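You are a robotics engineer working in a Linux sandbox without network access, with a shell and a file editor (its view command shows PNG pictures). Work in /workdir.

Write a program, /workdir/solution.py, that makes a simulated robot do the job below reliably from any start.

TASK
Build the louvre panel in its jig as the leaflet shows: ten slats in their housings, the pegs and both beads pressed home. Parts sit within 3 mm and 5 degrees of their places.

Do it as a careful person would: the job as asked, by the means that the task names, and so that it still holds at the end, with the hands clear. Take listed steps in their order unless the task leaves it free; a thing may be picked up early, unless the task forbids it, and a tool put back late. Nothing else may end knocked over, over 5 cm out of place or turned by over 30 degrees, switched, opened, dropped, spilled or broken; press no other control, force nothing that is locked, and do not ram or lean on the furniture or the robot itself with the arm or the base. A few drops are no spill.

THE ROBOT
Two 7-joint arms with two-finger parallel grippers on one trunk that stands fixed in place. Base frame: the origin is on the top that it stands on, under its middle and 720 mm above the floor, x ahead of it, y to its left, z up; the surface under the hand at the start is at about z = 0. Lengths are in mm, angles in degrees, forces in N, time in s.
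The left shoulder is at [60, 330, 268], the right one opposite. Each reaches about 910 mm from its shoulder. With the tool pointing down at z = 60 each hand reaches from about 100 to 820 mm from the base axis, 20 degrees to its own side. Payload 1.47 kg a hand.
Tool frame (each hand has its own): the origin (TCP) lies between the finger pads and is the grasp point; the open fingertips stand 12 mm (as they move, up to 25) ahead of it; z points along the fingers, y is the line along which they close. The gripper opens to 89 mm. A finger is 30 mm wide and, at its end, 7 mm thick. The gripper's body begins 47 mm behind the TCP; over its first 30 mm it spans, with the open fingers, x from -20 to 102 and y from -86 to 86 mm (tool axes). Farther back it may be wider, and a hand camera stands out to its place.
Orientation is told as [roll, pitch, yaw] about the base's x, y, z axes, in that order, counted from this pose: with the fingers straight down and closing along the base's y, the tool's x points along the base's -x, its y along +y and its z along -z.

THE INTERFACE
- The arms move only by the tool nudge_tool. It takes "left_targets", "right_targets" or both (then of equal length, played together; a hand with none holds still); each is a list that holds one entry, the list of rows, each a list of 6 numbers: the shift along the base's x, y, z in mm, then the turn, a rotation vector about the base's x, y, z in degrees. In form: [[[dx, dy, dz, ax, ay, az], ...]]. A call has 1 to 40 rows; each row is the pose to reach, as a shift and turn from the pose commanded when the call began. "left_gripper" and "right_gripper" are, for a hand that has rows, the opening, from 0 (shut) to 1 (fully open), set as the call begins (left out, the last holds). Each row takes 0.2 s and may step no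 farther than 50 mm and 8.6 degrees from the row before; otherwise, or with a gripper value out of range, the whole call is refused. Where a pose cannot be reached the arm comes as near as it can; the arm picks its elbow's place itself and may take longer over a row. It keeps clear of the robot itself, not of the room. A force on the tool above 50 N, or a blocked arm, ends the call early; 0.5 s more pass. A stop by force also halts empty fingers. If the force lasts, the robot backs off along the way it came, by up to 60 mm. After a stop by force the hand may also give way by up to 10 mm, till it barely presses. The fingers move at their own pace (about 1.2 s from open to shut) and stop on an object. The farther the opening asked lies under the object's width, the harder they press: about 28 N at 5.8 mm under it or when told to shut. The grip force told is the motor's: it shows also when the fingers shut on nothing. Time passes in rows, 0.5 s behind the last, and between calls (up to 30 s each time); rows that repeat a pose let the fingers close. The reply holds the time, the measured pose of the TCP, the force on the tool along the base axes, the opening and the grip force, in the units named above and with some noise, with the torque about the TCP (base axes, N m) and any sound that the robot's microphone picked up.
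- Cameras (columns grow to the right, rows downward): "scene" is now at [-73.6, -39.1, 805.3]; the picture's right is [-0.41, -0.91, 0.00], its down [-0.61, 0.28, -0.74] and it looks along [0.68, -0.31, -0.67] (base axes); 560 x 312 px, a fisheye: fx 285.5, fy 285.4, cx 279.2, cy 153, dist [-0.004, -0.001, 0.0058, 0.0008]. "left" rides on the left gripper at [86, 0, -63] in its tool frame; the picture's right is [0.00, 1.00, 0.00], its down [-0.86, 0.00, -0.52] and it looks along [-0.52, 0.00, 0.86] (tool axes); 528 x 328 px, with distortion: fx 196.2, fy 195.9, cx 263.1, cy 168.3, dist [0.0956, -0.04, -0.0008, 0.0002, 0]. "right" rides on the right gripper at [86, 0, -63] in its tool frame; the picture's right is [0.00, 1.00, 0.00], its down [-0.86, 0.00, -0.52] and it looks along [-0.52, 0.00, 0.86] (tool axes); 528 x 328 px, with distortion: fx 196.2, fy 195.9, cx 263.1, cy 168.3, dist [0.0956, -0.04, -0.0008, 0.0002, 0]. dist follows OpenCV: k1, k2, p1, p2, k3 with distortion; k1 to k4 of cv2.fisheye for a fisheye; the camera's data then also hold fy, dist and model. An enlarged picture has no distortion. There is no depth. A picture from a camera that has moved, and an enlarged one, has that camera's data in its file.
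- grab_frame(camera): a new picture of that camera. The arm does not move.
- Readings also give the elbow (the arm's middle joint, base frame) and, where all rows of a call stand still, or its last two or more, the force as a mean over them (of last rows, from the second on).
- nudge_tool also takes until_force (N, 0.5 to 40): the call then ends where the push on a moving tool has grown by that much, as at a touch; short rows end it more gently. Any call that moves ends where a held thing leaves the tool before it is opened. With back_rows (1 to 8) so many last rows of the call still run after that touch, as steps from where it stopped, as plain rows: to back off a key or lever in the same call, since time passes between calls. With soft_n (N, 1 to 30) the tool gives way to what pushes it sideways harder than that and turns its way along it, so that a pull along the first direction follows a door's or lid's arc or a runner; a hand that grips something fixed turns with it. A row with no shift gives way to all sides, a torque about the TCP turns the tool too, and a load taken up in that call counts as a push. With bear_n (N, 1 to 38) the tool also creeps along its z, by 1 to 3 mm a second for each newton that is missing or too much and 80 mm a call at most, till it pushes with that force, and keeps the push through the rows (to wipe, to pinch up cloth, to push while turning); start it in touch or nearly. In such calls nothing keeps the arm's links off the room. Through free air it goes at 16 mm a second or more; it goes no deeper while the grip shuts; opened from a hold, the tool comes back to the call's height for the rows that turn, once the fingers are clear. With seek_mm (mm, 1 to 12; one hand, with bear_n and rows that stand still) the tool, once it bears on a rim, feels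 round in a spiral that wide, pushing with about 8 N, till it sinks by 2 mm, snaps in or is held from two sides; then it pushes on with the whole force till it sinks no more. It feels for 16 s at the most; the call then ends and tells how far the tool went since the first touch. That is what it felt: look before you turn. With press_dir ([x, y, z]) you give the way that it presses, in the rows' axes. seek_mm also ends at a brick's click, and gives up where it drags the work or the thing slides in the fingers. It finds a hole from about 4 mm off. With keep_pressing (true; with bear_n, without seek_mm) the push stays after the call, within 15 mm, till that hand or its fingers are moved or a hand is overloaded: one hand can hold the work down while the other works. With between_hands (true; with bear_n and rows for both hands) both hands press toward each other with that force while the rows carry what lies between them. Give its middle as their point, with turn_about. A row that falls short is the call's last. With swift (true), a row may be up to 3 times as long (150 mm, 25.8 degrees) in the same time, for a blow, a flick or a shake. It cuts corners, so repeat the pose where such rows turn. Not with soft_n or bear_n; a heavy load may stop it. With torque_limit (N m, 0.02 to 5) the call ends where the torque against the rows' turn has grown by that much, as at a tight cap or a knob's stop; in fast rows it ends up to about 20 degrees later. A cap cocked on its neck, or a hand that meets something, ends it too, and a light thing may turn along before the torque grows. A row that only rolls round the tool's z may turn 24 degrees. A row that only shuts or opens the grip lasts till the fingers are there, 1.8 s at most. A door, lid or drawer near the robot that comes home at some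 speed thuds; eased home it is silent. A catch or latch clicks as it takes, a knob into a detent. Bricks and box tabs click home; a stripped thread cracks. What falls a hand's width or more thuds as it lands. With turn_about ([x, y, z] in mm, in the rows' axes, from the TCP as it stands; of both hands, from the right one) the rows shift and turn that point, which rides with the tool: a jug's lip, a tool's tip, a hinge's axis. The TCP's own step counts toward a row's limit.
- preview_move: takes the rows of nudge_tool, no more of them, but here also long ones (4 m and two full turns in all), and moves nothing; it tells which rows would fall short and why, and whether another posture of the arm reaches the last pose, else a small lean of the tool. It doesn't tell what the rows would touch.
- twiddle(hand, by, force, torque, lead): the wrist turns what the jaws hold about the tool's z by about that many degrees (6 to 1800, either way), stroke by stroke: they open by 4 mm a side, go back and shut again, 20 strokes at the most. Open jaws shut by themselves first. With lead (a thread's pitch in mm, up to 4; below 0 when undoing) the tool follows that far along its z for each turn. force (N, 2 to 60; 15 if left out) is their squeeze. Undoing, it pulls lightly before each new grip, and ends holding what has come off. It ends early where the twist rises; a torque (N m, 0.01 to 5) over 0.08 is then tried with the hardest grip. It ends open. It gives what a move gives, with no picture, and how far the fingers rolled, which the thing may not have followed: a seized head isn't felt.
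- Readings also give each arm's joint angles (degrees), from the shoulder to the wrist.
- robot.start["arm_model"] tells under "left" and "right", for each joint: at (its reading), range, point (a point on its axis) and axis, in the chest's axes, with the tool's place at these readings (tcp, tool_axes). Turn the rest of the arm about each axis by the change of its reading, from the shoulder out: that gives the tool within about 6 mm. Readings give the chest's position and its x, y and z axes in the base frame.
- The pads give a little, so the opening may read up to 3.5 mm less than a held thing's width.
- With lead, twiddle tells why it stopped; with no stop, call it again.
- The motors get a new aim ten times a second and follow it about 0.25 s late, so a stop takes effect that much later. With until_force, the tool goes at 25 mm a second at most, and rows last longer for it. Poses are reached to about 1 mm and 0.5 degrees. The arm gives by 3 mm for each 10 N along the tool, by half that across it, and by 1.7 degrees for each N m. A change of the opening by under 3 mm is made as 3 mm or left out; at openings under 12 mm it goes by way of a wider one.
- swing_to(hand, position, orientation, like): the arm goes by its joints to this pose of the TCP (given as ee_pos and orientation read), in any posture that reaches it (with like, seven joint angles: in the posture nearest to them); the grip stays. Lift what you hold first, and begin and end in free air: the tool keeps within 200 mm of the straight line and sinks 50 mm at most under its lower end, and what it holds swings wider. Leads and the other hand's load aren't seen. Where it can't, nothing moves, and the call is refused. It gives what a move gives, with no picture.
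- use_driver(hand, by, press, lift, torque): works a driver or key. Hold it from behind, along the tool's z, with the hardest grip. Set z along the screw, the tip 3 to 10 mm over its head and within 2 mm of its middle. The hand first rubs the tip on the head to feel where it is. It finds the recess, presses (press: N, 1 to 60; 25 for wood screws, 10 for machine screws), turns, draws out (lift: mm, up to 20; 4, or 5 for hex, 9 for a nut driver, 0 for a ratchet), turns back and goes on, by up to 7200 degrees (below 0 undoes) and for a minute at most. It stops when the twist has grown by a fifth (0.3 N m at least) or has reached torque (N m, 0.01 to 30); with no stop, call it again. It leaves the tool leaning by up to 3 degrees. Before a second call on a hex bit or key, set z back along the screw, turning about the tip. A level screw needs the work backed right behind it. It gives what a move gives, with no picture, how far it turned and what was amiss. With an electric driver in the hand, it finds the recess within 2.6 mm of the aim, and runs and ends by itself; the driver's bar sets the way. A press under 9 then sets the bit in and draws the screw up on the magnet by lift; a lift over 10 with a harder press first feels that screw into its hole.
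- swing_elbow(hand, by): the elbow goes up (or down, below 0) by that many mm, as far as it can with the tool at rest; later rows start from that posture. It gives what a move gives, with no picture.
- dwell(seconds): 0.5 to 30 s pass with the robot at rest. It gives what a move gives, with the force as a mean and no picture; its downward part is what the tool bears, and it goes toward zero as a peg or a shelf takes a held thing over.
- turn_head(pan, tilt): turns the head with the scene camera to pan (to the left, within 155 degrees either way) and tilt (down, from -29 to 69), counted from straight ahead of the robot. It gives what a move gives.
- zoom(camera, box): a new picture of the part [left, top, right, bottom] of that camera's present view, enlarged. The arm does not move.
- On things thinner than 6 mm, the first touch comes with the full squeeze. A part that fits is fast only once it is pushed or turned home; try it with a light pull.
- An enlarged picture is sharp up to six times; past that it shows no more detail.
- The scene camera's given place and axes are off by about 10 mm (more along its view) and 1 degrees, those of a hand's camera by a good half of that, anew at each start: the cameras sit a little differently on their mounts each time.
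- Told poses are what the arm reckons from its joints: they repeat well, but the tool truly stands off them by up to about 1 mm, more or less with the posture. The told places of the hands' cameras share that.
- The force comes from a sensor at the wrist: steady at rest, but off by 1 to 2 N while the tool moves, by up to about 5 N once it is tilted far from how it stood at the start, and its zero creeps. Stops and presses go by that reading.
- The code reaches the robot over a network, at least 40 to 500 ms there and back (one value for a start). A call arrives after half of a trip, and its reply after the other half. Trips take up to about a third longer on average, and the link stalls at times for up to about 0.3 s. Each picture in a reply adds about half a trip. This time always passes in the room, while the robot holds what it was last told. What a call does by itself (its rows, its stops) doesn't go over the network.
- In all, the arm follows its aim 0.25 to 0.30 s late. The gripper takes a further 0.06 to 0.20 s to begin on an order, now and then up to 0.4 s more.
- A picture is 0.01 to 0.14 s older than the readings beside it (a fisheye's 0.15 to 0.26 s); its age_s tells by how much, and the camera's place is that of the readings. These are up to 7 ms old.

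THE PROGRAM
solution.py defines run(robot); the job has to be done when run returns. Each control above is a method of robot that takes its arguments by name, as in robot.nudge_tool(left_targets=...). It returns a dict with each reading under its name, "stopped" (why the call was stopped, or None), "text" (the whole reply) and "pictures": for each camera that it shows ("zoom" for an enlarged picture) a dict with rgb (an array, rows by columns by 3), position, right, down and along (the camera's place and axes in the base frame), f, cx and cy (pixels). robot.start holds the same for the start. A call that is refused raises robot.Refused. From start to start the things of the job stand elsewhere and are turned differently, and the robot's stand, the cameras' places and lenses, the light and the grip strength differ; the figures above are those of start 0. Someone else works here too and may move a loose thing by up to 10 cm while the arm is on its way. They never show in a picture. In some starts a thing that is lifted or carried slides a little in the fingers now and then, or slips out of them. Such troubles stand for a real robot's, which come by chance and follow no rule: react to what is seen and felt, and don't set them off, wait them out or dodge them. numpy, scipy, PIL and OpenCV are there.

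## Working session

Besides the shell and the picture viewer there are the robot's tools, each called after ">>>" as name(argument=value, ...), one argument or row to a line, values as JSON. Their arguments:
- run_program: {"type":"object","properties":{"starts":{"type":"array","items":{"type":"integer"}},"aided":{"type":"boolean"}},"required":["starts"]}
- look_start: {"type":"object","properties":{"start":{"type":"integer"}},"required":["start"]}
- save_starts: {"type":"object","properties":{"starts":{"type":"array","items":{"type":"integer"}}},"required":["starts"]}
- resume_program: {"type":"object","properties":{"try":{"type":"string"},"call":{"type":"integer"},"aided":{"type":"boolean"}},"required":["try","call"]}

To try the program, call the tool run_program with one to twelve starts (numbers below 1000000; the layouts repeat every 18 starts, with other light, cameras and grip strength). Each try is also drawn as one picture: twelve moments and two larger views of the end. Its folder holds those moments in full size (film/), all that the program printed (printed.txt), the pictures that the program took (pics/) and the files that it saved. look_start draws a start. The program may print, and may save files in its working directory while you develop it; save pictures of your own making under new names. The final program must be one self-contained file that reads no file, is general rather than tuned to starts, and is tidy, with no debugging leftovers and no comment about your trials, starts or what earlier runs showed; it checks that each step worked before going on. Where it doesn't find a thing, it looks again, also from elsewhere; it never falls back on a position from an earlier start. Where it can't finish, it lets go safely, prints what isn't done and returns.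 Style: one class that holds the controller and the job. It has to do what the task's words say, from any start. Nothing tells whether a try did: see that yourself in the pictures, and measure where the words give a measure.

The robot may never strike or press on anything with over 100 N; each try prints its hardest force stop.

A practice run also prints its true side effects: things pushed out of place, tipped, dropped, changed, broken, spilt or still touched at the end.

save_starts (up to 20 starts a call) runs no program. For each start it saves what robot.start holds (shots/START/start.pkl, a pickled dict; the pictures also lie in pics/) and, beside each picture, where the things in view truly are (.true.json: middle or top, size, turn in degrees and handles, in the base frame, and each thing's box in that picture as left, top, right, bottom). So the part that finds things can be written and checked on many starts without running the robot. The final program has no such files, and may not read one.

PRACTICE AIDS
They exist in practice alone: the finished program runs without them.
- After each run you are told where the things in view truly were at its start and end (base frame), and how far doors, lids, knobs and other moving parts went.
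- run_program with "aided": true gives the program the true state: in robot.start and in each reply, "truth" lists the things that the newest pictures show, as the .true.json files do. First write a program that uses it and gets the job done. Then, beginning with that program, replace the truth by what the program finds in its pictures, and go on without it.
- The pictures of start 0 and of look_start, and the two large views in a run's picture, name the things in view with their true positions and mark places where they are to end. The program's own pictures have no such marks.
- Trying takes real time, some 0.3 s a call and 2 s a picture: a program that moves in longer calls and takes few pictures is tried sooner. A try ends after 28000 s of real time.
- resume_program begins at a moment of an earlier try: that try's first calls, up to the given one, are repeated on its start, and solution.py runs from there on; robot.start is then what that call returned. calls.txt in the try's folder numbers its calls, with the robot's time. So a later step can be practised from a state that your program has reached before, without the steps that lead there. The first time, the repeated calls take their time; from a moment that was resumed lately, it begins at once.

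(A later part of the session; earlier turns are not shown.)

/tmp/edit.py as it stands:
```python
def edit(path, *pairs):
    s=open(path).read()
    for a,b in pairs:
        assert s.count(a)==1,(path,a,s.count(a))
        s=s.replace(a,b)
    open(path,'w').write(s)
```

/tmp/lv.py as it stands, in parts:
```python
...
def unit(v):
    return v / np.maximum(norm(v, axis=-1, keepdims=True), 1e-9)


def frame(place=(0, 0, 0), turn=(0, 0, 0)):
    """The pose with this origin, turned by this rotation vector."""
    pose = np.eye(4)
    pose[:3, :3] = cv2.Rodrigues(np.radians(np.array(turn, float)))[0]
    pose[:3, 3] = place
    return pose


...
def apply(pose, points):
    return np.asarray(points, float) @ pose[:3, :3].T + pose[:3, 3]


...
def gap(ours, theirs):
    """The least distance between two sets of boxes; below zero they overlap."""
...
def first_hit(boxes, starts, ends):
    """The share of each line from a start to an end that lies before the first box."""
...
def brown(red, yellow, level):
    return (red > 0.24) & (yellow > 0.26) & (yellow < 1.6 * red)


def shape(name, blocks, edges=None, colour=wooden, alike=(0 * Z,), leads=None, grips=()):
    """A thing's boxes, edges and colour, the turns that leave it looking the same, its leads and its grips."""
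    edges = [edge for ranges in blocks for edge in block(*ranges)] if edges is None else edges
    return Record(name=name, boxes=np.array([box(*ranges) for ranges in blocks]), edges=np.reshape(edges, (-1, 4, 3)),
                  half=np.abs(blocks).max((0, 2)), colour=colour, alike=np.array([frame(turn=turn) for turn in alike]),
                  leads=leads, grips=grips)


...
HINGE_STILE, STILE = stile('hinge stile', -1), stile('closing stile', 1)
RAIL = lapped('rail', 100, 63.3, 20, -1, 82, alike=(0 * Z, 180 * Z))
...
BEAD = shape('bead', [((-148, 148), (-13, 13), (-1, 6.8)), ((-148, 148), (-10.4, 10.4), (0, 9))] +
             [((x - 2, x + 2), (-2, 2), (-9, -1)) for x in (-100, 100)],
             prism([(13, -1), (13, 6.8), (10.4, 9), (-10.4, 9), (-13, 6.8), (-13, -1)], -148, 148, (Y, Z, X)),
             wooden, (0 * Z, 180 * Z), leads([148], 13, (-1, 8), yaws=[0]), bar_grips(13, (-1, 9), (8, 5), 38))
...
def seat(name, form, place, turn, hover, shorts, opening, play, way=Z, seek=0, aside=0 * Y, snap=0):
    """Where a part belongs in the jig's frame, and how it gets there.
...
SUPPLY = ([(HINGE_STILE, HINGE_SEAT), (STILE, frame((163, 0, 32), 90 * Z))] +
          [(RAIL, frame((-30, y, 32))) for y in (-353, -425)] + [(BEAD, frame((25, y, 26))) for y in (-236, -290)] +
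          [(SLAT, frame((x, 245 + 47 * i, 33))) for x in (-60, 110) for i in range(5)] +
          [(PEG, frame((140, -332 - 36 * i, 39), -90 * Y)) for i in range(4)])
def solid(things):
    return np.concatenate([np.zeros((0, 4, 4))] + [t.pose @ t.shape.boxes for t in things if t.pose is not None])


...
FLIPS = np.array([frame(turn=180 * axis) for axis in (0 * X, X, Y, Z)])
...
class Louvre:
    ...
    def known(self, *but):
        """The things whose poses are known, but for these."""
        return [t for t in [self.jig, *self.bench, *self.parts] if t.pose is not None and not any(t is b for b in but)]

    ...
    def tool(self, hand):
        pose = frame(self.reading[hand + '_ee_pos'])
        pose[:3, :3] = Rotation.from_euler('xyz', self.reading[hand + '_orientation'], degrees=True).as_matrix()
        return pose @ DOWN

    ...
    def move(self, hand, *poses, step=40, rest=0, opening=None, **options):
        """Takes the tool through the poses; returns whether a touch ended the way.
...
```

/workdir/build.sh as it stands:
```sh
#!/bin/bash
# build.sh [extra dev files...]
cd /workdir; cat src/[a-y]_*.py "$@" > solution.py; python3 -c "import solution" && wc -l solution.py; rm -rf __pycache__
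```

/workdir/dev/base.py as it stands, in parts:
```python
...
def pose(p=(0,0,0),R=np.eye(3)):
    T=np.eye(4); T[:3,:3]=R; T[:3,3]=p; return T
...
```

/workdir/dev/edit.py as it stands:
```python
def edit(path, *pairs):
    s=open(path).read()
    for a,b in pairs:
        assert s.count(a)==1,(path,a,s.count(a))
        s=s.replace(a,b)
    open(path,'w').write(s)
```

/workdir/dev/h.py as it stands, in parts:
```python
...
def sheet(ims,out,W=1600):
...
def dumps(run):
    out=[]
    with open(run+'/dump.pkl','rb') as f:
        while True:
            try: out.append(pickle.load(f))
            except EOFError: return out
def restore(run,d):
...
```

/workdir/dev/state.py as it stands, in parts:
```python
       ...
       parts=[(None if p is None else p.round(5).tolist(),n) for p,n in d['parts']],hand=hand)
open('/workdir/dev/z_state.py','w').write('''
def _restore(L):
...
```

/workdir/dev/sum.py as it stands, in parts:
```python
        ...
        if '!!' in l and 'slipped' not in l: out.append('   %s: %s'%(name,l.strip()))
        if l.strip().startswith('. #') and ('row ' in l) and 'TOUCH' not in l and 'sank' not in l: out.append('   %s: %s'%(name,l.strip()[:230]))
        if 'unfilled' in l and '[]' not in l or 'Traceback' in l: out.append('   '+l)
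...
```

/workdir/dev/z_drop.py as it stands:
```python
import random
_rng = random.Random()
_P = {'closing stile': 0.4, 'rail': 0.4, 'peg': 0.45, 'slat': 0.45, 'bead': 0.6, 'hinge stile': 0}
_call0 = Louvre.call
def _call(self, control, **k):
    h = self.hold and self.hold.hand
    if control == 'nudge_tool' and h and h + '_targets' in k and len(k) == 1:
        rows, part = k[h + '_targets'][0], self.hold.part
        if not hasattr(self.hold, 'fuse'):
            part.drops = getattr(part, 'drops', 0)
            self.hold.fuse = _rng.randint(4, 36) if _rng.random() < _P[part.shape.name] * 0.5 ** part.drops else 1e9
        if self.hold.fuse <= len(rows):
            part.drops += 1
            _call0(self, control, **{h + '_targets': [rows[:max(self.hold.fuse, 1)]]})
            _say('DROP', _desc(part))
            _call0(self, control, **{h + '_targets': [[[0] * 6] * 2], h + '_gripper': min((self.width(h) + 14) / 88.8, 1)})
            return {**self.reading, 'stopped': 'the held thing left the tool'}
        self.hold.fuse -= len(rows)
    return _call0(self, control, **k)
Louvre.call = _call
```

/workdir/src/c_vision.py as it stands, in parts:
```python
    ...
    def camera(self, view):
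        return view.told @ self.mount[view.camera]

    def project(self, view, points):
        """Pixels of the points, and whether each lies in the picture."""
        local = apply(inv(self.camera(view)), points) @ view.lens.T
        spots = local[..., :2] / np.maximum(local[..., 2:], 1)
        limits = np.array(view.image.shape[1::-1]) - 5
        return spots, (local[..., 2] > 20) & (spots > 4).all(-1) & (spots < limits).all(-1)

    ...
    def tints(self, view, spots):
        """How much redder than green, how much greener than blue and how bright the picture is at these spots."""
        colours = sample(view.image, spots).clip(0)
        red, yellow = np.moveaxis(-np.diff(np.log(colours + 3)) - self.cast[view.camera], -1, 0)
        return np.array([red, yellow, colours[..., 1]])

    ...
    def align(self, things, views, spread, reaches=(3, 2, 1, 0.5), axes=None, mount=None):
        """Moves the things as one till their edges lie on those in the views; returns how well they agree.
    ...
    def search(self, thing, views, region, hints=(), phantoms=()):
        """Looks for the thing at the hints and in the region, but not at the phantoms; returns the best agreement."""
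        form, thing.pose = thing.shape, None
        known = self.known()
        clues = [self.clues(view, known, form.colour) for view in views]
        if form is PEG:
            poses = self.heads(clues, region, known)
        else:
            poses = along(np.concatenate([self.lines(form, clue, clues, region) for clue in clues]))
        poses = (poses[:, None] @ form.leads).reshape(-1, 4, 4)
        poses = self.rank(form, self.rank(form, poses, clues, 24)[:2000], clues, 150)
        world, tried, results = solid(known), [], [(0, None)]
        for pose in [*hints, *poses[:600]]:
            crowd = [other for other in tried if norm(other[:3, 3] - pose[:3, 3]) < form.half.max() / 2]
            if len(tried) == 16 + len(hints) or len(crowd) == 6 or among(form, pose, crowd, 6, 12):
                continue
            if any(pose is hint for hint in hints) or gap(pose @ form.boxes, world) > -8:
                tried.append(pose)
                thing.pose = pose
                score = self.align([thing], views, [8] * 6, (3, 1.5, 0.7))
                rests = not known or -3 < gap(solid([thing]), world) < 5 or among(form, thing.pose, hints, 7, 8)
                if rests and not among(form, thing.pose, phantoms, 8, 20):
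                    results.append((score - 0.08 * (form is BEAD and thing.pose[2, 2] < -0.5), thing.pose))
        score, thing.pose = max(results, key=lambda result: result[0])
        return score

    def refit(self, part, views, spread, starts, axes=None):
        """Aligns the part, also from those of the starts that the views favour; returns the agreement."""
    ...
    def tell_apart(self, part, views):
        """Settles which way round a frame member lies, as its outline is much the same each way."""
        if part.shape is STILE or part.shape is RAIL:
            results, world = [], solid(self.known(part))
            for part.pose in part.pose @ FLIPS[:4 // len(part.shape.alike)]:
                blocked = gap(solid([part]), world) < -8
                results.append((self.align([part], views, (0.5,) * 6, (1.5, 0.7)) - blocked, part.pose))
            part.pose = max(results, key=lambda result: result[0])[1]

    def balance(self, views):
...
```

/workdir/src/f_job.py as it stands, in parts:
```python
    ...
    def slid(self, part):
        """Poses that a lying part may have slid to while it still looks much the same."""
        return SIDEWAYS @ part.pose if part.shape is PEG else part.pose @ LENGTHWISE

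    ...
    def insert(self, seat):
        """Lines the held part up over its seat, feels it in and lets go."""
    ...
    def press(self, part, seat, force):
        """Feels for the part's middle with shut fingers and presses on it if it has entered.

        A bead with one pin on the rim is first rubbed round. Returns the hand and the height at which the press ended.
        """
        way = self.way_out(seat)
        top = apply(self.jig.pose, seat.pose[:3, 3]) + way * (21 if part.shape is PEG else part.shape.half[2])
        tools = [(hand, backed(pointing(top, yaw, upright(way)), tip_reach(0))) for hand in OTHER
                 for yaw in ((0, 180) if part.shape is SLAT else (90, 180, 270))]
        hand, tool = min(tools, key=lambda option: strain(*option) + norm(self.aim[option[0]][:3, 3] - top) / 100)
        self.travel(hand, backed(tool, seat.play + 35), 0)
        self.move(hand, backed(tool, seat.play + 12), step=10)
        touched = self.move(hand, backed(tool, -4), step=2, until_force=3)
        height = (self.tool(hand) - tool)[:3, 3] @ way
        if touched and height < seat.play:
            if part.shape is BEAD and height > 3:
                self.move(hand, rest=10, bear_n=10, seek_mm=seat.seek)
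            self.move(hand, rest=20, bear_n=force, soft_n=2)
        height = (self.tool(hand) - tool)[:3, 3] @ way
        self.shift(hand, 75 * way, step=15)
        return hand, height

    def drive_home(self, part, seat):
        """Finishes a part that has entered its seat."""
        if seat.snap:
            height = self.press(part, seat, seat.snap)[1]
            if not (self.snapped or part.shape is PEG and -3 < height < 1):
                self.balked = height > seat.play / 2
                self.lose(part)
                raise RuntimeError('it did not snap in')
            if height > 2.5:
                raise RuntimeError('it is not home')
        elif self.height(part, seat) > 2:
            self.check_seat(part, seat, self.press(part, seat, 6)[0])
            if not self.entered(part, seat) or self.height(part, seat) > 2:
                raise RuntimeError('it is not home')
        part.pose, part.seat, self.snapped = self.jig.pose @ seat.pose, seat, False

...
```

View /workdir/pics/v1.png

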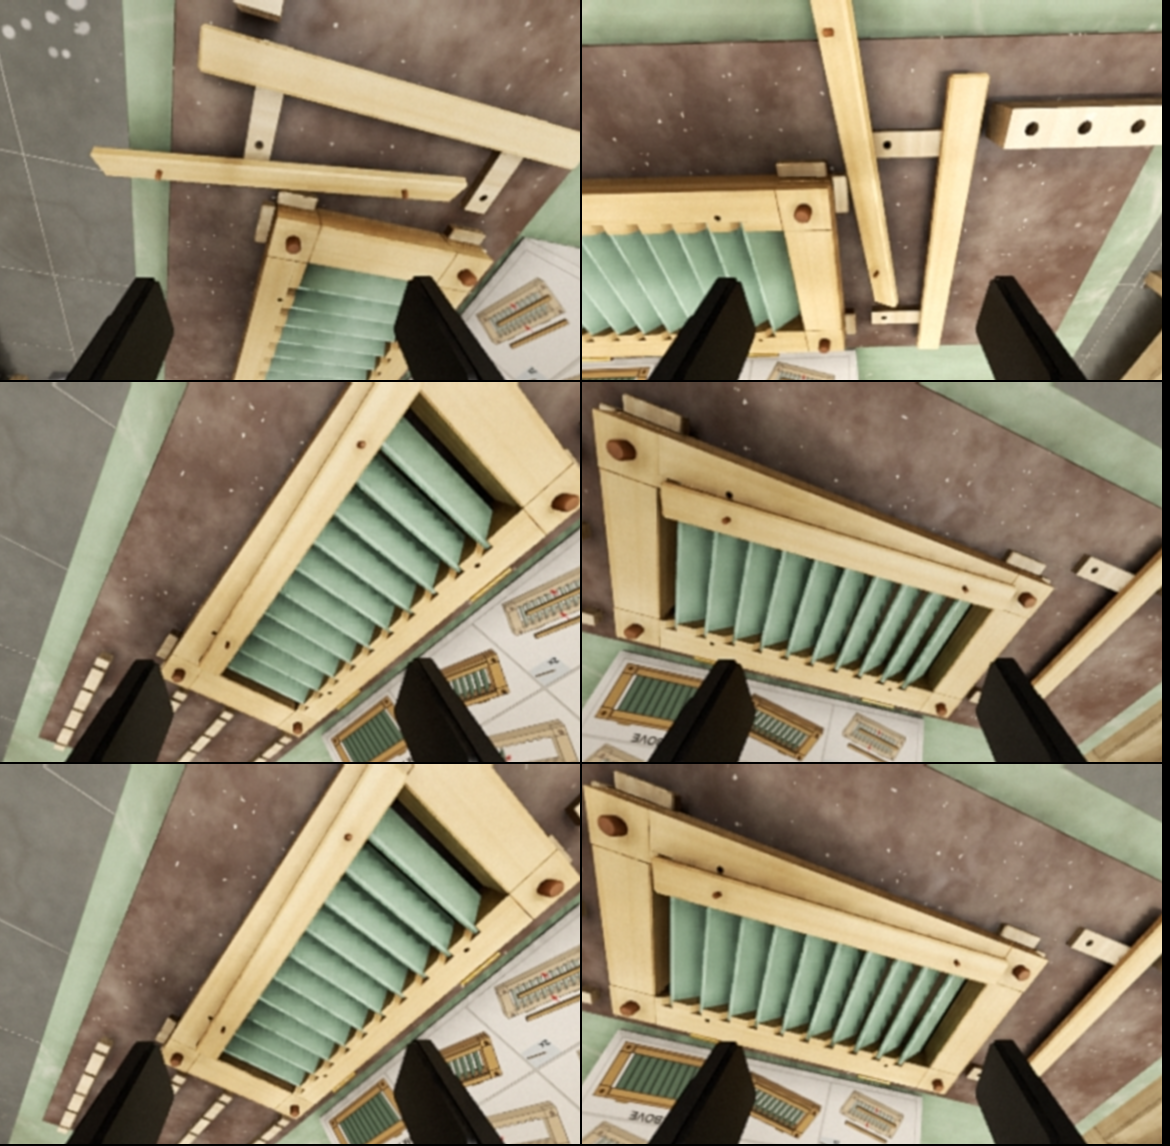

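```bash
cd /workdir && cat > /tmp/e4.py <<'EOF'
import sys; sys.path.insert(0,'/workdir/dev')
from edit import edit
edit('/workdir/src/c_vision.py',
("""        \"\"\"Settles which way round a frame member lies, as its outline is much the same each way.\"\"\"
        if part.shape is STILE or part.shape is RAIL:
            results, world = [], solid(self.known(part))
            for part.pose in part.pose @ FLIPS[:4 // len(part.shape.alike)]:
                blocked = gap(solid([part]), world) < -8
                results.append((self.align([part], views, (0.5,) * 6, (1.5, 0.7)) - blocked, part.pose))
            part.pose = max(results, key=lambda result: result[0])[1]
""","""        \"\"\"Settles which way round a frame member or a bead lies, as its outline is much the same each way.\"\"\"
        form = part.shape
        if form is STILE or form is RAIL or form is BEAD:
            results, world, middle = [], solid(self.known(part)), frame((0, 0, 4 if form is BEAD else 0))
            for part.pose in part.pose @ middle @ FLIPS[:4 // len(form.alike)] @ inv(middle):
                score = self.align([part], views, (0.5,) * 6, (1.5, 0.7))
                odds = self.pins_seen(part, views) / 5 if form is BEAD else -float(gap(solid([part]), world) < -8)
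                results.append((score + odds, part.pose))
            part.pose = max(results, key=lambda result: result[0])[1]

    def pins_seen(self, bead, views):
        \"\"\"How much more often the views show a bead's pins than not, where these would be in plain sight.\"\"\"
        votes = 0
        for view, x in product(views, (-100, 100)):
            eye = self.camera(view)[:3, 3]
            points = apply(bead.pose, [(x + dx, y, -4) for dx in range(-6, 7) for y in range(-3, 4)])
            spots, inside = self.project(view, points)
            if inside.all() and unit(eye - points[0]) @ bead.pose[:3, 2] < -0.2 and first_hit(view.gripper, points, eye).min() == 1:
                votes += 1 if brown(*self.tints(view, spots[None])).any() else -1
        return votes
"""),
("results.append((score - 0.08 * (form is BEAD and thing.pose[2, 2] < -0.5), thing.pose))","results.append((score, thing.pose))"))
edit('/workdir/src/f_job.py',
("""        A bead with one pin on the rim is first rubbed round. Returns the hand and the height at which the press ended.
""","""        Returns the hand and the height at which that ended.
"""),
("""        height = (self.tool(hand) - tool)[:3, 3] @ way
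        if touched and height < seat.play:
            if part.shape is BEAD and height > 3:
                self.move(hand, rest=10, bear_n=10, seek_mm=seat.seek)
            self.move(hand, rest=20, bear_n=force, soft_n=2)
""","""        if touched and (self.tool(hand) - tool)[:3, 3] @ way < (3.5 if part.shape is BEAD else seat.play):
            self.move(hand, rest=20, bear_n=force, soft_n=2)
            self.move(hand, rest=5, bear_n=4, soft_n=2)
"""),
("self.balked = height > seat.play / 2\n","self.balked = True\n"))
EOF
python3 /tmp/e4.py && cd dev && cat > p11.py <<'EOF'
from h import *
for run in sorted(glob.glob('../runs/0[23]*')):
    if not os.path.exists(run+'/dump.pkl'): continue
    try: D=[d for d in dumps(run) if SUPPLY[d['part']][0] is BEAD and not d['held'] and (d['name']=='refit' and len(d['views'])==3 or len(d['views'])==6)]
    except Exception: continue
    for d in D[:9]:
        try: L,p,vs=restore(run,d)
        except Exception: continue
        if d['name']=='refit': s=L.refit(p,vs,(3,)*6,L.slid(p))
        else: s=L.search(p,vs,d['args'][0])
        if p.pose is None: continue
        P=p.pose; out=[]
        for f in (np.eye(4),frame(8*Z,180*X)):
            p.pose=P@f; a=L.align([p],vs,(0.5,)*6,(1.5,0.7)); out.append('up %.1f agr %.2f pins %d'%(p.pose[2,2],a,L.pins_seen(p,vs)))
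        print(run[8:],d['call'],len(vs),'%.2f'%s,P[:3,3],out)
EOF
python3 p11.py
```

```text
031_start26 513 3 0.33 [ 574.61 -133.75   46.48] ['up 1.0 agr 0.33 pins 0', 'up -1.0 agr 0.25 pins -4']
031_start26 526 3 0.66 [ 435.99 -417.75   26.3 ] ['up 1.0 agr 0.66 pins 0', 'up -1.0 agr 0.64 pins -6']
035_start50 119 3 0.58 [ 418.43 -177.77   52.26] ['up 1.0 agr 0.58 pins 0', 'up -1.0 agr 0.58 pins -5']
035_start50 146 3 0.64 [ 411.08 -167.39   62.34] ['up 1.0 agr 0.64 pins 0', 'up -1.0 agr 0.63 pins -5']
035_start50 170 3 0.56 [ 391.   -218.52   50.11] ['up -0.2 agr 0.56 pins -3', 'up 0.2 agr 0.49 pins 0']
035_start50 190 3 0.64 [ 403.09 -177.06   58.37] ['up 1.0 agr 0.64 pins 0', 'up -1.0 agr 0.64 pins -3']
035_start50 264 6 0.62 [624.46 125.    29.88] ['up -0.8 agr 0.62 pins -9', 'up 0.8 agr 0.58 pins 0']
035_start50 271 3 0.71 [624.35 124.47  30.11] ['up -0.8 agr 0.71 pins -2', 'up 0.8 agr 0.71 pins 0']
035_start50 297 6 0.62 [624.51 125.23  30.06] ['up -0.8 agr 0.62 pins -9', 'up 0.8 agr 0.58 pins 0']
035_start50 304 3 0.71 [624.41 124.09  31.37] ['up -0.8 agr 0.72 pins -2', 'up 0.8 agr 0.70 pins 0']
038_start54 700 3 0.60 [ 521.09 -364.04   25.16] ['up 1.0 agr 0.61 pins 0', 'up -1.0 agr 0.63 pins -6']
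038_start54 723 3 0.61 [ 520.55 -361.46   29.5 ] ['up 1.0 agr 0.60 pins 0', 'up -1.0 agr 0.63 pins -6']
038_start56 561 3 0.68 [ 582.62 -349.26   24.7 ] ['up 0.8 agr 0.68 pins 0', 'up -0.8 agr 0.69 pins 2']
038_start56 585 3 0.68 [ 600.33 -344.52   24.26] ['up 0.9 agr 0.69 pins 0', 'up -0.9 agr 0.69 pins 2']
038_start56 624 3 0.51 [ 568.23 -136.65   56.06] ['up 0.9 agr 0.51 pins 0', 'up -0.9 agr 0.50 pins 0']
038_start56 649 3 0.73 [ 569.81 -130.78   48.52] ['up 1.0 agr 0.73 pins 0', 'up -1.0 agr 0.70 pins 2']
038_start56 687 3 0.53 [ 568.62 -131.56   54.29] ['up 1.0 agr 0.54 pins 0', 'up -1.0 agr 0.49 pins 2']
038_start56 731 3 0.60 [ 565.87 -146.04   54.58] ['up -1.0 agr 0.61 pins -6', 'up 1.0 agr 0.63 pins 0']
038_start57 593 6 0.50 [ 561.88 -126.79   61.25] ['up -1.0 agr 0.50 pins -9', 'up 1.0 agr 0.51 pins 0']
038_start57 599 3 0.74 [559.71 -94.76  48.92] ['up 1.0 agr 0.74 pins 0', 'up -1.0 agr 0.67 pins -6']
038_start57 637 3 0.65 [ 573.05 -142.85   56.5 ] ['up 1.0 agr 0.65 pins 0', 'up -1.0 agr 0.64 pins -6']
```

```bash
cd /workdir/dev && cat > p12.py <<'EOF'
from h import *
run='../runs/038_start56'
D=[d for d in dumps(run) if SUPPLY[d['part']][0] is BEAD and d['name']=='refit' and not d['held'] and len(d['views'])==3]
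ims=[]
for d in D:
    L,p,vs=restore(run,d); s=L.refit(p,vs,(3,)*6,L.slid(p))
    if p.pose[2,2]>0: p.pose=p.pose@frame(8*Z,180*X)
    L.align([p],vs,(0.5,)*6,(1.5,0.7)); out=[]
    for v,x in product(vs,(-100,100)):
        pts=apply(p.pose,[(x+dx,y,-4) for dx in range(-14,15) for y in range(-5,6)]); sp,ins=L.project(v,pts)
        if not ins.all(): continue
        t=L.tints(v,sp[None])[:,0]; i=t[2].argmin()
        out.append('(%d,%d r%.2f y%.2f l%.2f b%d)'%(i//11-14,i%11-5,t[0,i],t[1,i],t[2,i]/np.median(t[2]),brown(*t).sum()))
        c=sp.mean(0).astype(int); im=np.pad(v.image.clip(0,255).astype(np.uint8),((30,30),(30,30),(0,0)))[c[1]:c[1]+60,c[0]:c[0]+60]
        ims.append(cv2.resize(im,None,fx=3,fy=3))
    print(d['call'],*out)
sheet(ims,'/workdir/pics/v1.png',1100)
EOF
python3 p12.py
```

```text
561 (4,1 r0.49 y1.00 l0.31 b16) (1,1 r0.46 y0.68 l0.41 b31) (3,-1 r0.47 y1.02 l0.33 b0) (3,-1 r0.55 y1.25 l0.24 b0) (0,0 r0.46 y0.75 l0.37 b15)
585 (-1,0 r0.51 y0.93 l0.33 b13) (-3,1 r0.48 y0.73 l0.37 b32) (-1,-1 r0.49 y1.20 l0.31 b0) (-1,-1 r0.62 y1.60 l0.19 b0) (-4,0 r0.43 y0.74 l0.39 b14)
624 (-1,-4 r0.57 y1.33 l0.23 b0) (-8,-5 r0.49 y0.78 l0.30 b13) (-3,-5 r0.56 y1.00 l0.29 b8) (-10,-5 r0.47 y0.87 l0.24 b8) (-11,-3 r0.34 y0.67 l0.27 b0)
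649 (-1,0 r0.62 y1.55 l0.19 b0) (-1,-1 r0.57 y0.92 l0.22 b13) (0,-1 r0.65 y1.58 l0.21 b8) (0,0 r0.53 y1.17 l0.17 b2) (2,-1 r0.34 y0.70 l0.30 b0)
687 (0,-1 r0.50 y1.29 l0.29 b0) (-2,-1 r0.51 y0.72 l0.27 b15) (0,-1 r0.60 y1.15 l0.26 b7) (-5,-2 r0.51 y1.02 l0.23 b6) (-6,1 r0.38 y0.72 l0.28 b0)
731 (-14,-1 r0.22 y0.55 l0.54 b0) (-14,-1 r0.30 y0.48 l0.49 b3) (-14,-1 r0.33 y0.65 l0.43 b0) (-14,0 r0.51 y1.00 l0.22 b3) (-13,-1 r0.40 y0.80 l0.27 b0)
```

View /workdir/pics/v1.png

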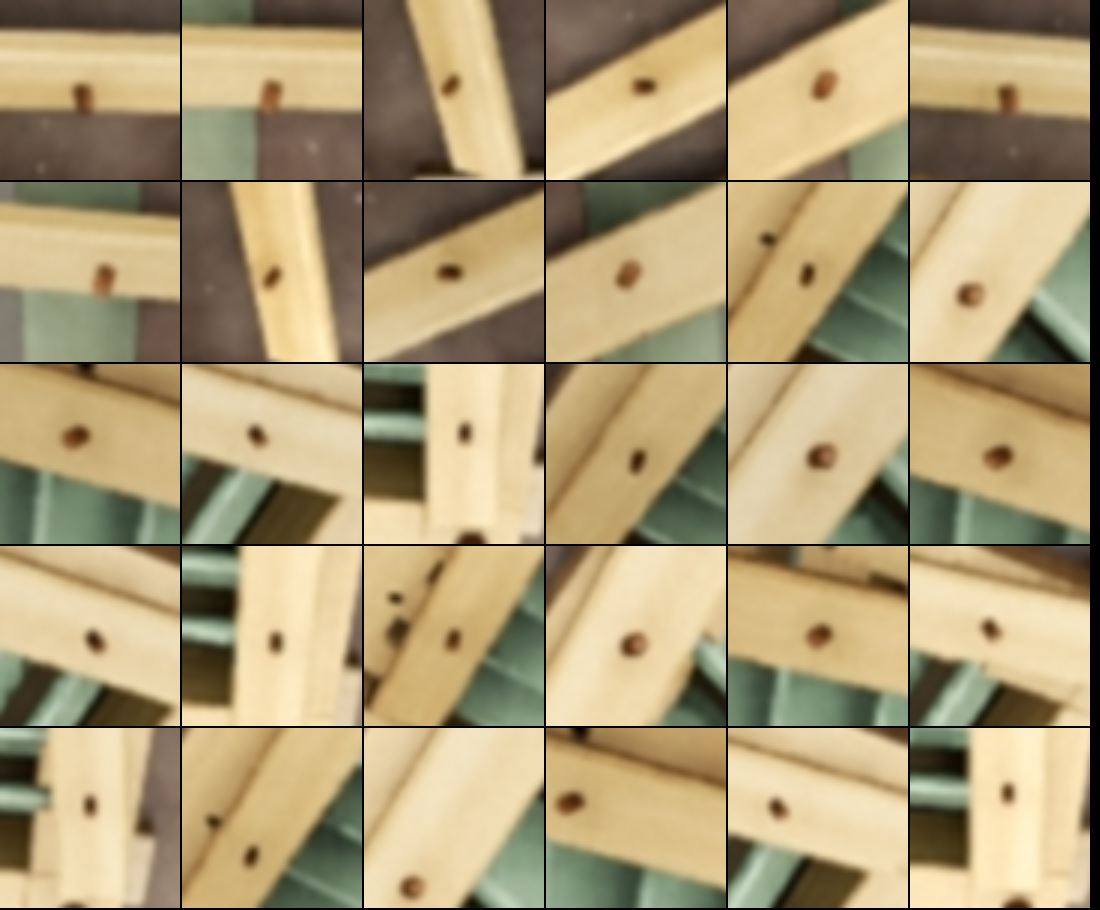

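```bash
cd /workdir && cat > /tmp/e5.py <<'EOF'
import sys; sys.path.insert(0,'/workdir/dev')
from edit import edit
edit('/workdir/src/c_vision.py',
("""        \"\"\"How much more often the views show a bead's pins than not, where these would be in plain sight.\"\"\"
""","""        \"\"\"How much more often than not the views show a bead's dark pins, where these would be in plain sight.\"\"\"
"""),
("for dx in range(-6, 7) for y in range(-3, 4)])","for dx in range(-18, 19) for y in range(-4, 5)])"),
("""            if inside.all() and unit(eye - points[0]) @ bead.pose[:3, 2] < -0.2 and first_hit(view.gripper, points, eye).min() == 1:
                votes += 1 if brown(*self.tints(view, spots[None])).any() else -1
""","""            turned_to_it = unit(points[0] - eye) @ bead.pose[:3, 2] > 0.4
            if turned_to_it and inside.all() and first_hit(view.gripper, points, eye).min() == 1:
                red, _, level = self.tints(view, spots[None])
                votes += 1 if ((red > 0.28) & (level < 0.6 * np.median(level))).any() else -1
"""))
EOF
python3 /tmp/e5.py && cd dev && python3 p11.py
```

```text
031_start26 513 3 0.33 [ 574.61 -133.75   46.48] ['up 1.0 agr 0.33 pins 0', 'up -1.0 agr 0.25 pins -1']
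031_start26 526 3 0.66 [ 435.99 -417.75   26.3 ] ['up 1.0 agr 0.66 pins 0', 'up -1.0 agr 0.64 pins -6']
035_start50 119 3 0.58 [ 418.43 -177.77   52.26] ['up 1.0 agr 0.58 pins 0', 'up -1.0 agr 0.58 pins -5']
035_start50 146 3 0.64 [ 411.08 -167.39   62.34] ['up 1.0 agr 0.64 pins 0', 'up -1.0 agr 0.63 pins -4']
035_start50 170 3 0.56 [ 391.   -218.52   50.11] ['up -0.2 agr 0.56 pins -1', 'up 0.2 agr 0.49 pins 0']
035_start50 190 3 0.64 [ 403.09 -177.06   58.37] ['up 1.0 agr 0.64 pins 0', 'up -1.0 agr 0.64 pins -3']
035_start50 264 6 0.62 [624.46 125.    29.88] ['up -0.8 agr 0.62 pins -9', 'up 0.8 agr 0.58 pins 0']
035_start50 271 3 0.71 [624.35 124.47  30.11] ['up -0.8 agr 0.71 pins -2', 'up 0.8 agr 0.71 pins 0']
035_start50 297 6 0.62 [624.51 125.23  30.06] ['up -0.8 agr 0.62 pins -9', 'up 0.8 agr 0.58 pins 0']
035_start50 304 3 0.71 [624.41 124.09  31.37] ['up -0.8 agr 0.72 pins -1', 'up 0.8 agr 0.70 pins 0']
038_start54 700 3 0.60 [ 521.09 -364.04   25.16] ['up 1.0 agr 0.61 pins 0', 'up -1.0 agr 0.63 pins -5']
038_start54 723 3 0.61 [ 520.55 -361.46   29.5 ] ['up 1.0 agr 0.60 pins 0', 'up -1.0 agr 0.63 pins -5']
038_start56 561 3 0.68 [ 582.62 -349.26   24.7 ] ['up 0.8 agr 0.68 pins 0', 'up -0.8 agr 0.69 pins 5']
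038_start56 585 3 0.68 [ 600.33 -344.52   24.26] ['up 0.9 agr 0.69 pins 0', 'up -0.9 agr 0.69 pins 5']
038_start56 624 3 0.51 [ 568.23 -136.65   56.06] ['up 0.9 agr 0.51 pins 0', 'up -0.9 agr 0.50 pins 5']
038_start56 649 3 0.73 [ 569.81 -130.78   48.52] ['up 1.0 agr 0.73 pins 0', 'up -1.0 agr 0.70 pins 5']
038_start56 687 3 0.53 [ 568.62 -131.56   54.29] ['up 1.0 agr 0.54 pins 0', 'up -1.0 agr 0.49 pins 5']
038_start56 731 3 0.60 [ 565.87 -146.04   54.58] ['up -1.0 agr 0.61 pins 5', 'up 1.0 agr 0.63 pins 0']
038_start57 593 6 0.50 [ 561.88 -126.79   61.25] ['up -1.0 agr 0.50 pins -9', 'up 1.0 agr 0.51 pins 0']
038_start57 599 3 0.74 [559.71 -94.76  48.92] ['up 1.0 agr 0.74 pins 0', 'up -1.0 agr 0.67 pins -5']
038_start57 637 3 0.65 [ 573.05 -142.85   56.5 ] ['up 1.0 agr 0.65 pins 0', 'up -1.0 agr 0.64 pins -5']
```

```bash
cd /workdir && sed -i "s/ and 'sank' not in l: out/ and 'sank' not in l and 'left the tool' not in l: out/" dev/sum.py && ./build.sh dev/z_log.py dev/z_drop.py
```

```text
1565 solution.py
```

>>> run_program(
  starts=[58,59,60,64,68],
  aided=true,
)

```text
start 58: the program ran to its end; ended at 2167 s after 1031 calls; force stops 0; side effects: none; picture: runs/039_start58/film.png
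truly, at the start (base frame, mm): closing stile middle [660.0, -227.0, 32.0], turned 90.0 degrees; louvre rail middle [377.0, -668.0, 32.0], turned -71.0 degrees; louvre rail middle [467.0, -580.0, 32.0], turned 90.0 degrees; louvre slat middle [607.0, 18.0, 33.0], turned 90.0 degrees; louvre slat middle [607.0, 65.0, 33.0], turned 90.0 degrees; louvre slat middle [607.0, 112.0, 33.0], turned 90.0 degrees; louvre slat middle [607.0, 159.0, 33.0], turned 90.0 degrees; louvre slat middle [607.0, 206.0, 33.0], turned 90.0 degrees; louvre slat middle [437.0, 18.0, 33.0], turned 90.0 degrees; louvre slat middle [437.0, 65.0, 33.0], turned 90.0 degrees; louvre slat middle [437.0, 112.0, 33.0], turned 90.0 degrees; louvre slat middle [437.0, 159.0, 33.0], turned 90.0 degrees; louvre slat middle [437.0, 206.0, 33.0], turned 90.0 degrees; cover bead middle [522.0, -517.0, 26.0], turned -180.0 degrees; oak peg middle [637.0, -667.0, 39.0], turned 90.0 degrees; oak peg middle [637.0, -631.0, 39.0], turned 90.0 degrees
truly, at the end (base frame, mm): closing stile middle [578.0, -227.0, 32.0], turned 90.0 degrees; louvre rail middle [496.0, -397.0, 32.0], turned -90.0 degrees; louvre rail middle [496.0, -57.0, 32.0], turned 90.0 degrees; louvre slat middle [496.0, -130.0, 32.0], turned 90.0 degrees; louvre slat middle [497.0, -186.0, 32.0], turned 90.0 degrees; louvre slat middle [497.0, -242.0, 32.0], turned 90.0 degrees; louvre slat middle [496.0, -354.0, 32.0], turned -90.0 degrees; louvre slat middle [496.0, -326.0, 32.0], turned -90.0 degrees; louvre slat middle [497.0, -102.0, 32.0], turned 90.0 degrees; louvre slat middle [497.0, -158.0, 32.0], turned 90.0 degrees; louvre slat middle [497.0, -214.0, 32.0], turned 90.0 degrees; louvre slat middle [497.0, -270.0, 32.0],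 turned 90.0 degrees; louvre slat middle [497.0, -298.0, 32.0], turned 90.0 degrees; cover bead middle [419.0, -226.0, 50.0], turned -90.0 degrees; oak peg middle [414.0, -396.0, 39.0], turned 72.0 degrees; oak peg middle [578.0, -397.0, 39.0], turned 106.0 degrees
rail 1: the rail slipped out of the fingers
peg 4: the peg slipped out of the fingers
slat 3: the slat slipped out of the fingers
slat 4: the slat slipped out of the fingers
slat 5: the slat slipped out of the fingers
slat 8: the slat slipped out of the fingers
slat 8: the fingers missed the slat
slat 8: the slat slipped out of the fingers
bead 1: the bead slipped out of the fingers
bead 2: the bead slipped out of the fingers
bead 2: the fingers missed the bead
bead 2: the fingers missed the bead
bead 2: the fingers missed the bead
bead 2: the fingers missed the bead
bead 2: the fingers missed the bead
bead 2: the fingers missed the bead
bead 2: the fingers missed the bead
bead 2: the fingers missed the bead
Not done: bead 2

start 59: the program ran to its end; ended at 1030 s after 471 calls; force stops 0; side effects: none; picture: runs/039_start59/film.png
truly, at the start (base frame, mm): closing stile middle [660.0, -127.0, 32.0], turned 90.0 degrees; louvre rail middle [488.0, -603.0, 27.0], turned 106.0 degrees; louvre rail middle [467.0, -480.0, 32.0], turned 90.0 degrees; louvre slat middle [607.0, 118.0, 33.0], turned 90.0 degrees; louvre slat middle [607.0, 165.0, 33.0], turned 90.0 degrees; louvre slat middle [607.0, 212.0, 33.0], turned 90.0 degrees; louvre slat middle [607.0, 259.0, 33.0], turned 90.0 degrees; louvre slat middle [607.0, 306.0, 33.0], turned 90.0 degrees; louvre slat middle [437.0, 118.0, 33.0], turned 90.0 degrees; louvre slat middle [437.0, 165.0, 33.0], turned 90.0 degrees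; louvre slat middle [437.0, 212.0, 33.0], turned 90.0 degrees; louvre slat middle [437.0, 259.0, 33.0], turned 90.0 degrees; louvre slat middle [437.0, 306.0, 33.0], turned 90.0 degrees; cover bead middle [522.0, -417.0, 26.0], turned -180.0 degrees; oak peg middle [637.0, -567.0, 39.0], turned 90.0 degrees; oak peg middle [637.0, -531.0, 39.0], turned 90.0 degrees
truly, at the end (base frame, mm): closing stile middle [579.0, -126.0, 32.0], turned 90.0 degrees; louvre rail middle [496.0, -296.0, 32.0], turned 90.0 degrees; louvre rail middle [497.0, 43.0, 32.0], turned 90.0 degrees; louvre slat middle [607.0, 118.0, 33.0], turned 90.0 degrees; louvre slat middle [607.0, 165.0, 33.0], turned 90.0 degrees; louvre slat middle [607.0, 212.0, 33.0], turned 90.0 degrees; louvre slat middle [607.0, 259.0, 33.0], turned 90.0 degrees; louvre slat middle [607.0, 306.0, 33.0], turned 90.0 degrees; louvre slat middle [437.0, 118.0, 33.0], turned 90.0 degrees; louvre slat middle [437.0, 165.0, 33.0], turned 90.0 degrees; louvre slat middle [437.0, 212.0, 33.0], turned 90.0 degrees; louvre slat middle [437.0, 259.0, 33.0], turned 90.0 degrees; louvre slat middle [437.0, 306.0, 33.0], turned 90.0 degrees; cover bead middle [522.0, -417.0, 26.0], turned -180.0 degrees; oak peg middle [579.0, -296.0, 39.0], turned 105.0 degrees; oak peg middle [560.0, -337.0, 21.0], turned -94.0 degrees
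rail 1: the rail slipped out of the fingers
peg 1: the peg slipped out of the fingers
peg 3: the peg slipped out of the fingers
peg 4: the peg slipped out of the fingers
peg 4: no peg can be taken
peg 4: no peg can be taken
peg 4: no peg can be taken
peg 4: no peg can be taken
peg 4: no peg can be taken
peg 4: no peg can be taken
peg 4: no peg can be taken
peg 4: no peg can be taken
Not done: peg 4, slat 1, slat 2, slat 3, slat 4, slat 5, slat 6, slat 7, slat 8, slat 9, slat 10, bead 1, bead 2

start 60: the program ran to its end; ended at 1161 s after 556 calls; force stops 0; side effects: none; picture: runs/039_start60/film.png
truly, at the start (base frame, mm): closing stile middle [660.0, -127.0, 32.0], turned 90.0 degrees; louvre rail middle [389.0, -555.0, 32.0], turned -97.0 degrees; louvre rail middle [467.0, -480.0, 32.0], turned 90.0 degrees; louvre slat middle [607.0, 118.0, 33.0], turned 90.0 degrees; louvre slat middle [607.0, 165.0, 33.0], turned 90.0 degrees; louvre slat middle [607.0, 212.0, 33.0], turned 90.0 degrees; louvre slat middle [607.0, 259.0, 33.0], turned 90.0 degrees; louvre slat middle [607.0, 306.0, 33.0], turned 90.0 degrees; louvre slat middle [437.0, 118.0, 33.0], turned 90.0 degrees; louvre slat middle [437.0, 165.0, 33.0], turned 90.0 degrees; louvre slat middle [437.0, 212.0, 33.0], turned 90.0 degrees; louvre slat middle [437.0, 259.0, 33.0], turned 90.0 degrees; louvre slat middle [437.0, 306.0, 33.0], turned 90.0 degrees; cover bead middle [522.0, -417.0, 26.0], turned -180.0 degrees; oak peg middle [637.0, -567.0, 39.0], turned 90.0 degrees; oak peg middle [637.0, -531.0, 39.0], turned 90.0 degrees
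truly, at the end (base frame, mm): closing stile middle [579.0, -127.0, 32.0], turned 90.0 degrees; louvre rail middle [497.0, -297.0, 32.0], turned -90.0 degrees; louvre rail middle [497.0, 43.0, 32.0], turned 90.0 degrees; louvre slat middle [607.0, 118.0, 33.0], turned 90.0 degrees; louvre slat middle [607.0, 165.0, 33.0], turned 90.0 degrees; louvre slat middle [607.0, 212.0, 33.0], turned 90.0 degrees; louvre slat middle [607.0, 259.0, 33.0], turned 90.0 degrees; louvre slat middle [607.0, 306.0, 33.0], turned 90.0 degrees; louvre slat middle [437.0, 118.0, 33.0], turned 90.0 degrees; louvre slat middle [437.0, 165.0, 33.0], turned 90.0 degrees; louvre slat middle [437.0, 212.0, 33.0], turned 90.0 degrees; louvre slat middle [437.0, 259.0, 33.0], turned 90.0 degrees; louvre slat middle [437.0, 306.0, 33.0], turned 90.0 degrees; cover bead middle [522.0, -417.0, 26.0], turned -180.0 degrees; oak peg middle [579.0, -297.0, 39.0], turned 97.0 degrees; oak peg middle [660.0, -188.0, 21.0], turned -82.0 degrees
rail 1: the rail is not where it was
rail 2: the rail slipped out of the fingers
peg 1: the peg slipped out of the fingers
peg 3: the peg slipped out of the fingers
peg 4: the peg does not sit in the fingers as it should
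peg 4: the peg does not sit in the fingers as it should
peg 4: the peg does not sit in the fingers as it should
peg 4: the peg slipped out of the fingers
peg 4: the fingers missed the peg
peg 4: the fingers missed the peg
peg 4: the fingers missed the peg
peg 4: the peg does not sit in the fingers as it should
peg 4: the peg does not sit in the fingers as it should
Not done: peg 4, slat 1, slat 2, slat 3, slat 4, slat 5, slat 6, slat 7, slat 8, slat 9, slat 10, bead 1, bead 2

start 64: the program ran to its end; ended at 11 s after 5 calls; force stops 0; side effects: none; picture: runs/039_start64/film.png
truly, at the start (base frame, mm): closing stile middle [610.0, 123.0, 32.0], turned 90.0 degrees; louvre rail middle [458.0, -361.0, 24.0], turned 86.0 degrees; louvre rail middle [417.0, -230.0, 32.0], turned 90.0 degrees; louvre slat middle [557.0, 368.0, 33.0], turned 90.0 degrees; louvre slat middle [557.0, 415.0, 33.0], turned 90.0 degrees; louvre slat middle [557.0, 462.0, 33.0], turned 90.0 degrees; louvre slat middle [557.0, 509.0, 33.0], turned 90.0 degrees; louvre slat middle [557.0, 556.0, 33.0], turned 90.0 degrees; louvre slat middle [387.0, 368.0, 33.0], turned 90.0 degrees; louvre slat middle [387.0, 415.0, 33.0], turned 90.0 degrees; louvre slat middle [387.0, 462.0, 33.0], turned 90.0 degrees; louvre slat middle [387.0, 509.0, 33.0], turned 90.0 degrees; louvre slat middle [387.0, 556.0, 33.0], turned 90.0 degrees; cover bead middle [472.0, -167.0, 26.0], turned -180.0 degrees; oak peg middle [587.0, -317.0, 39.0], turned 90.0 degrees; oak peg middle [587.0, -281.0, 39.0], turned 90.0 degrees
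truly, at the end (base frame, mm): closing stile middle [610.0, 123.0, 32.0], turned 90.0 degrees; louvre rail middle [458.0, -361.0, 24.0], turned 86.0 degrees; louvre rail middle [417.0, -230.0, 32.0], turned 90.0 degrees; louvre slat middle [557.0, 368.0, 33.0], turned 90.0 degrees; louvre slat middle [557.0, 415.0, 33.0], turned 90.0 degrees; louvre slat middle [557.0, 462.0, 33.0], turned 90.0 degrees; louvre slat middle [557.0, 509.0, 33.0], turned 90.0 degrees; louvre slat middle [557.0, 556.0, 33.0], turned 90.0 degrees; louvre slat middle [387.0, 368.0, 33.0], turned 90.0 degrees; louvre slat middle [387.0, 415.0, 33.0], turned 90.0 degrees; louvre slat middle [387.0, 462.0, 33.0], turned 90.0 degrees; louvre slat middle [387.0, 509.0, 33.0], turned 90.0 degrees; louvre slat middle [387.0, 556.0, 33.0], turned 90.0 degrees; cover bead middle [472.0, -167.0, 26.0], turned -180.0 degrees; oak peg middle [587.0, -317.0, 39.0], turned 90.0 degrees; oak peg middle [587.0, -281.0, 39.0], turned 90.0 degrees
Stopped: the left hand fell short
Not done: hinge stile, closing stile, rail 1, rail 2, peg 1, peg 2, peg 3, peg 4, slat 1, slat 2, slat 3, slat 4, slat 5, slat 6, slat 7, slat 8, slat 9, slat 10, bead 1, bead 2

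start 68: the program ran to its end; ended at 3067 s after 1270 calls; force stops 0; side effects: none; picture: runs/039_start68/film.png
truly, at the start (base frame, mm): closing stile middle [660.0, -177.0, 32.0], turned 90.0 degrees; louvre rail middle [467.0, -602.0, 32.0], turned 90.0 degrees; louvre rail middle [446.0, -535.0, 32.0], turned 81.0 degrees; louvre slat middle [607.0, 68.0, 33.0], turned 90.0 degrees; louvre slat middle [607.0, 115.0, 33.0], turned 90.0 degrees; louvre slat middle [607.0, 162.0, 33.0], turned 90.0 degrees; louvre slat middle [607.0, 209.0, 33.0], turned 90.0 degrees; louvre slat middle [607.0, 256.0, 33.0], turned 90.0 degrees; louvre slat middle [437.0, 68.0, 33.0], turned 90.0 degrees; louvre slat middle [437.0, 115.0, 33.0], turned 90.0 degrees; louvre slat middle [437.0, 162.0, 33.0], turned 90.0 degrees; louvre slat middle [437.0, 209.0, 33.0], turned 90.0 degrees; louvre slat middle [437.0, 256.0, 33.0], turned 90.0 degrees; cover bead middle [522.0, -467.0, 26.0], turned -180.0 degrees; oak peg middle [637.0, -617.0, 39.0], turned 90.0 degrees; oak peg middle [637.0, -581.0, 39.0], turned 90.0 degrees
truly, at the end (base frame, mm): closing stile middle [579.0, -177.0, 32.0], turned 90.0 degrees; louvre rail middle [487.0, -443.0, 48.0], turned 93.0 degrees; louvre rail middle [498.0, -7.0, 32.0], turned 90.0 degrees; louvre slat middle [607.0, 68.0, 33.0], turned 90.0 degrees; louvre slat middle [607.0, 115.0, 33.0], turned 90.0 degrees; louvre slat middle [607.0, 162.0, 33.0], turned 90.0 degrees; louvre slat middle [607.0, 209.0, 33.0], turned 90.0 degrees; louvre slat middle [607.0, 256.0, 33.0], turned 90.0 degrees; louvre slat middle [437.0, 68.0, 33.0], turned 90.0 degrees; louvre slat middle [437.0, 115.0, 33.0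], turned 90.0 degrees; louvre slat middle [437.0, 162.0, 33.0], turned 90.0 degrees; louvre slat middle [437.0, 209.0, 33.0], turned 90.0 degrees; louvre slat middle [437.0, 256.0, 33.0], turned 90.0 degrees; cover bead middle [522.0, -467.0, 26.0], turned 180.0 degrees; oak peg middle [637.0, -617.0, 39.0], turned 90.0 degrees; oak peg middle [637.0, -581.0, 39.0], turned 90.0 degrees
rail 1: the rail is not where it was
rail 2: the rail slipped out of the fingers
A rail is nowhere to be seen.
rail 2: no rail can be taken
A rail is nowhere to be seen.
rail 2: no rail can be taken
A rail is nowhere to be seen.
rail 2: no rail can be taken
A rail is nowhere to be seen.
rail 2: no rail can be taken
A rail is nowhere to be seen.
rail 2: no rail can be taken
A rail is nowhere to be seen.
rail 2: no rail can be taken
A rail is nowhere to be seen.
rail 2: no rail can be taken
A rail is nowhere to be seen.
rail 2: no rail can be taken
Not done: rail 2, peg 1, peg 2, peg 3, peg 4, slat 1, slat 2, slat 3, slat 4, slat 5, slat 6, slat 7, slat 8, slat 9, slat 10, bead 1, bead 2
```

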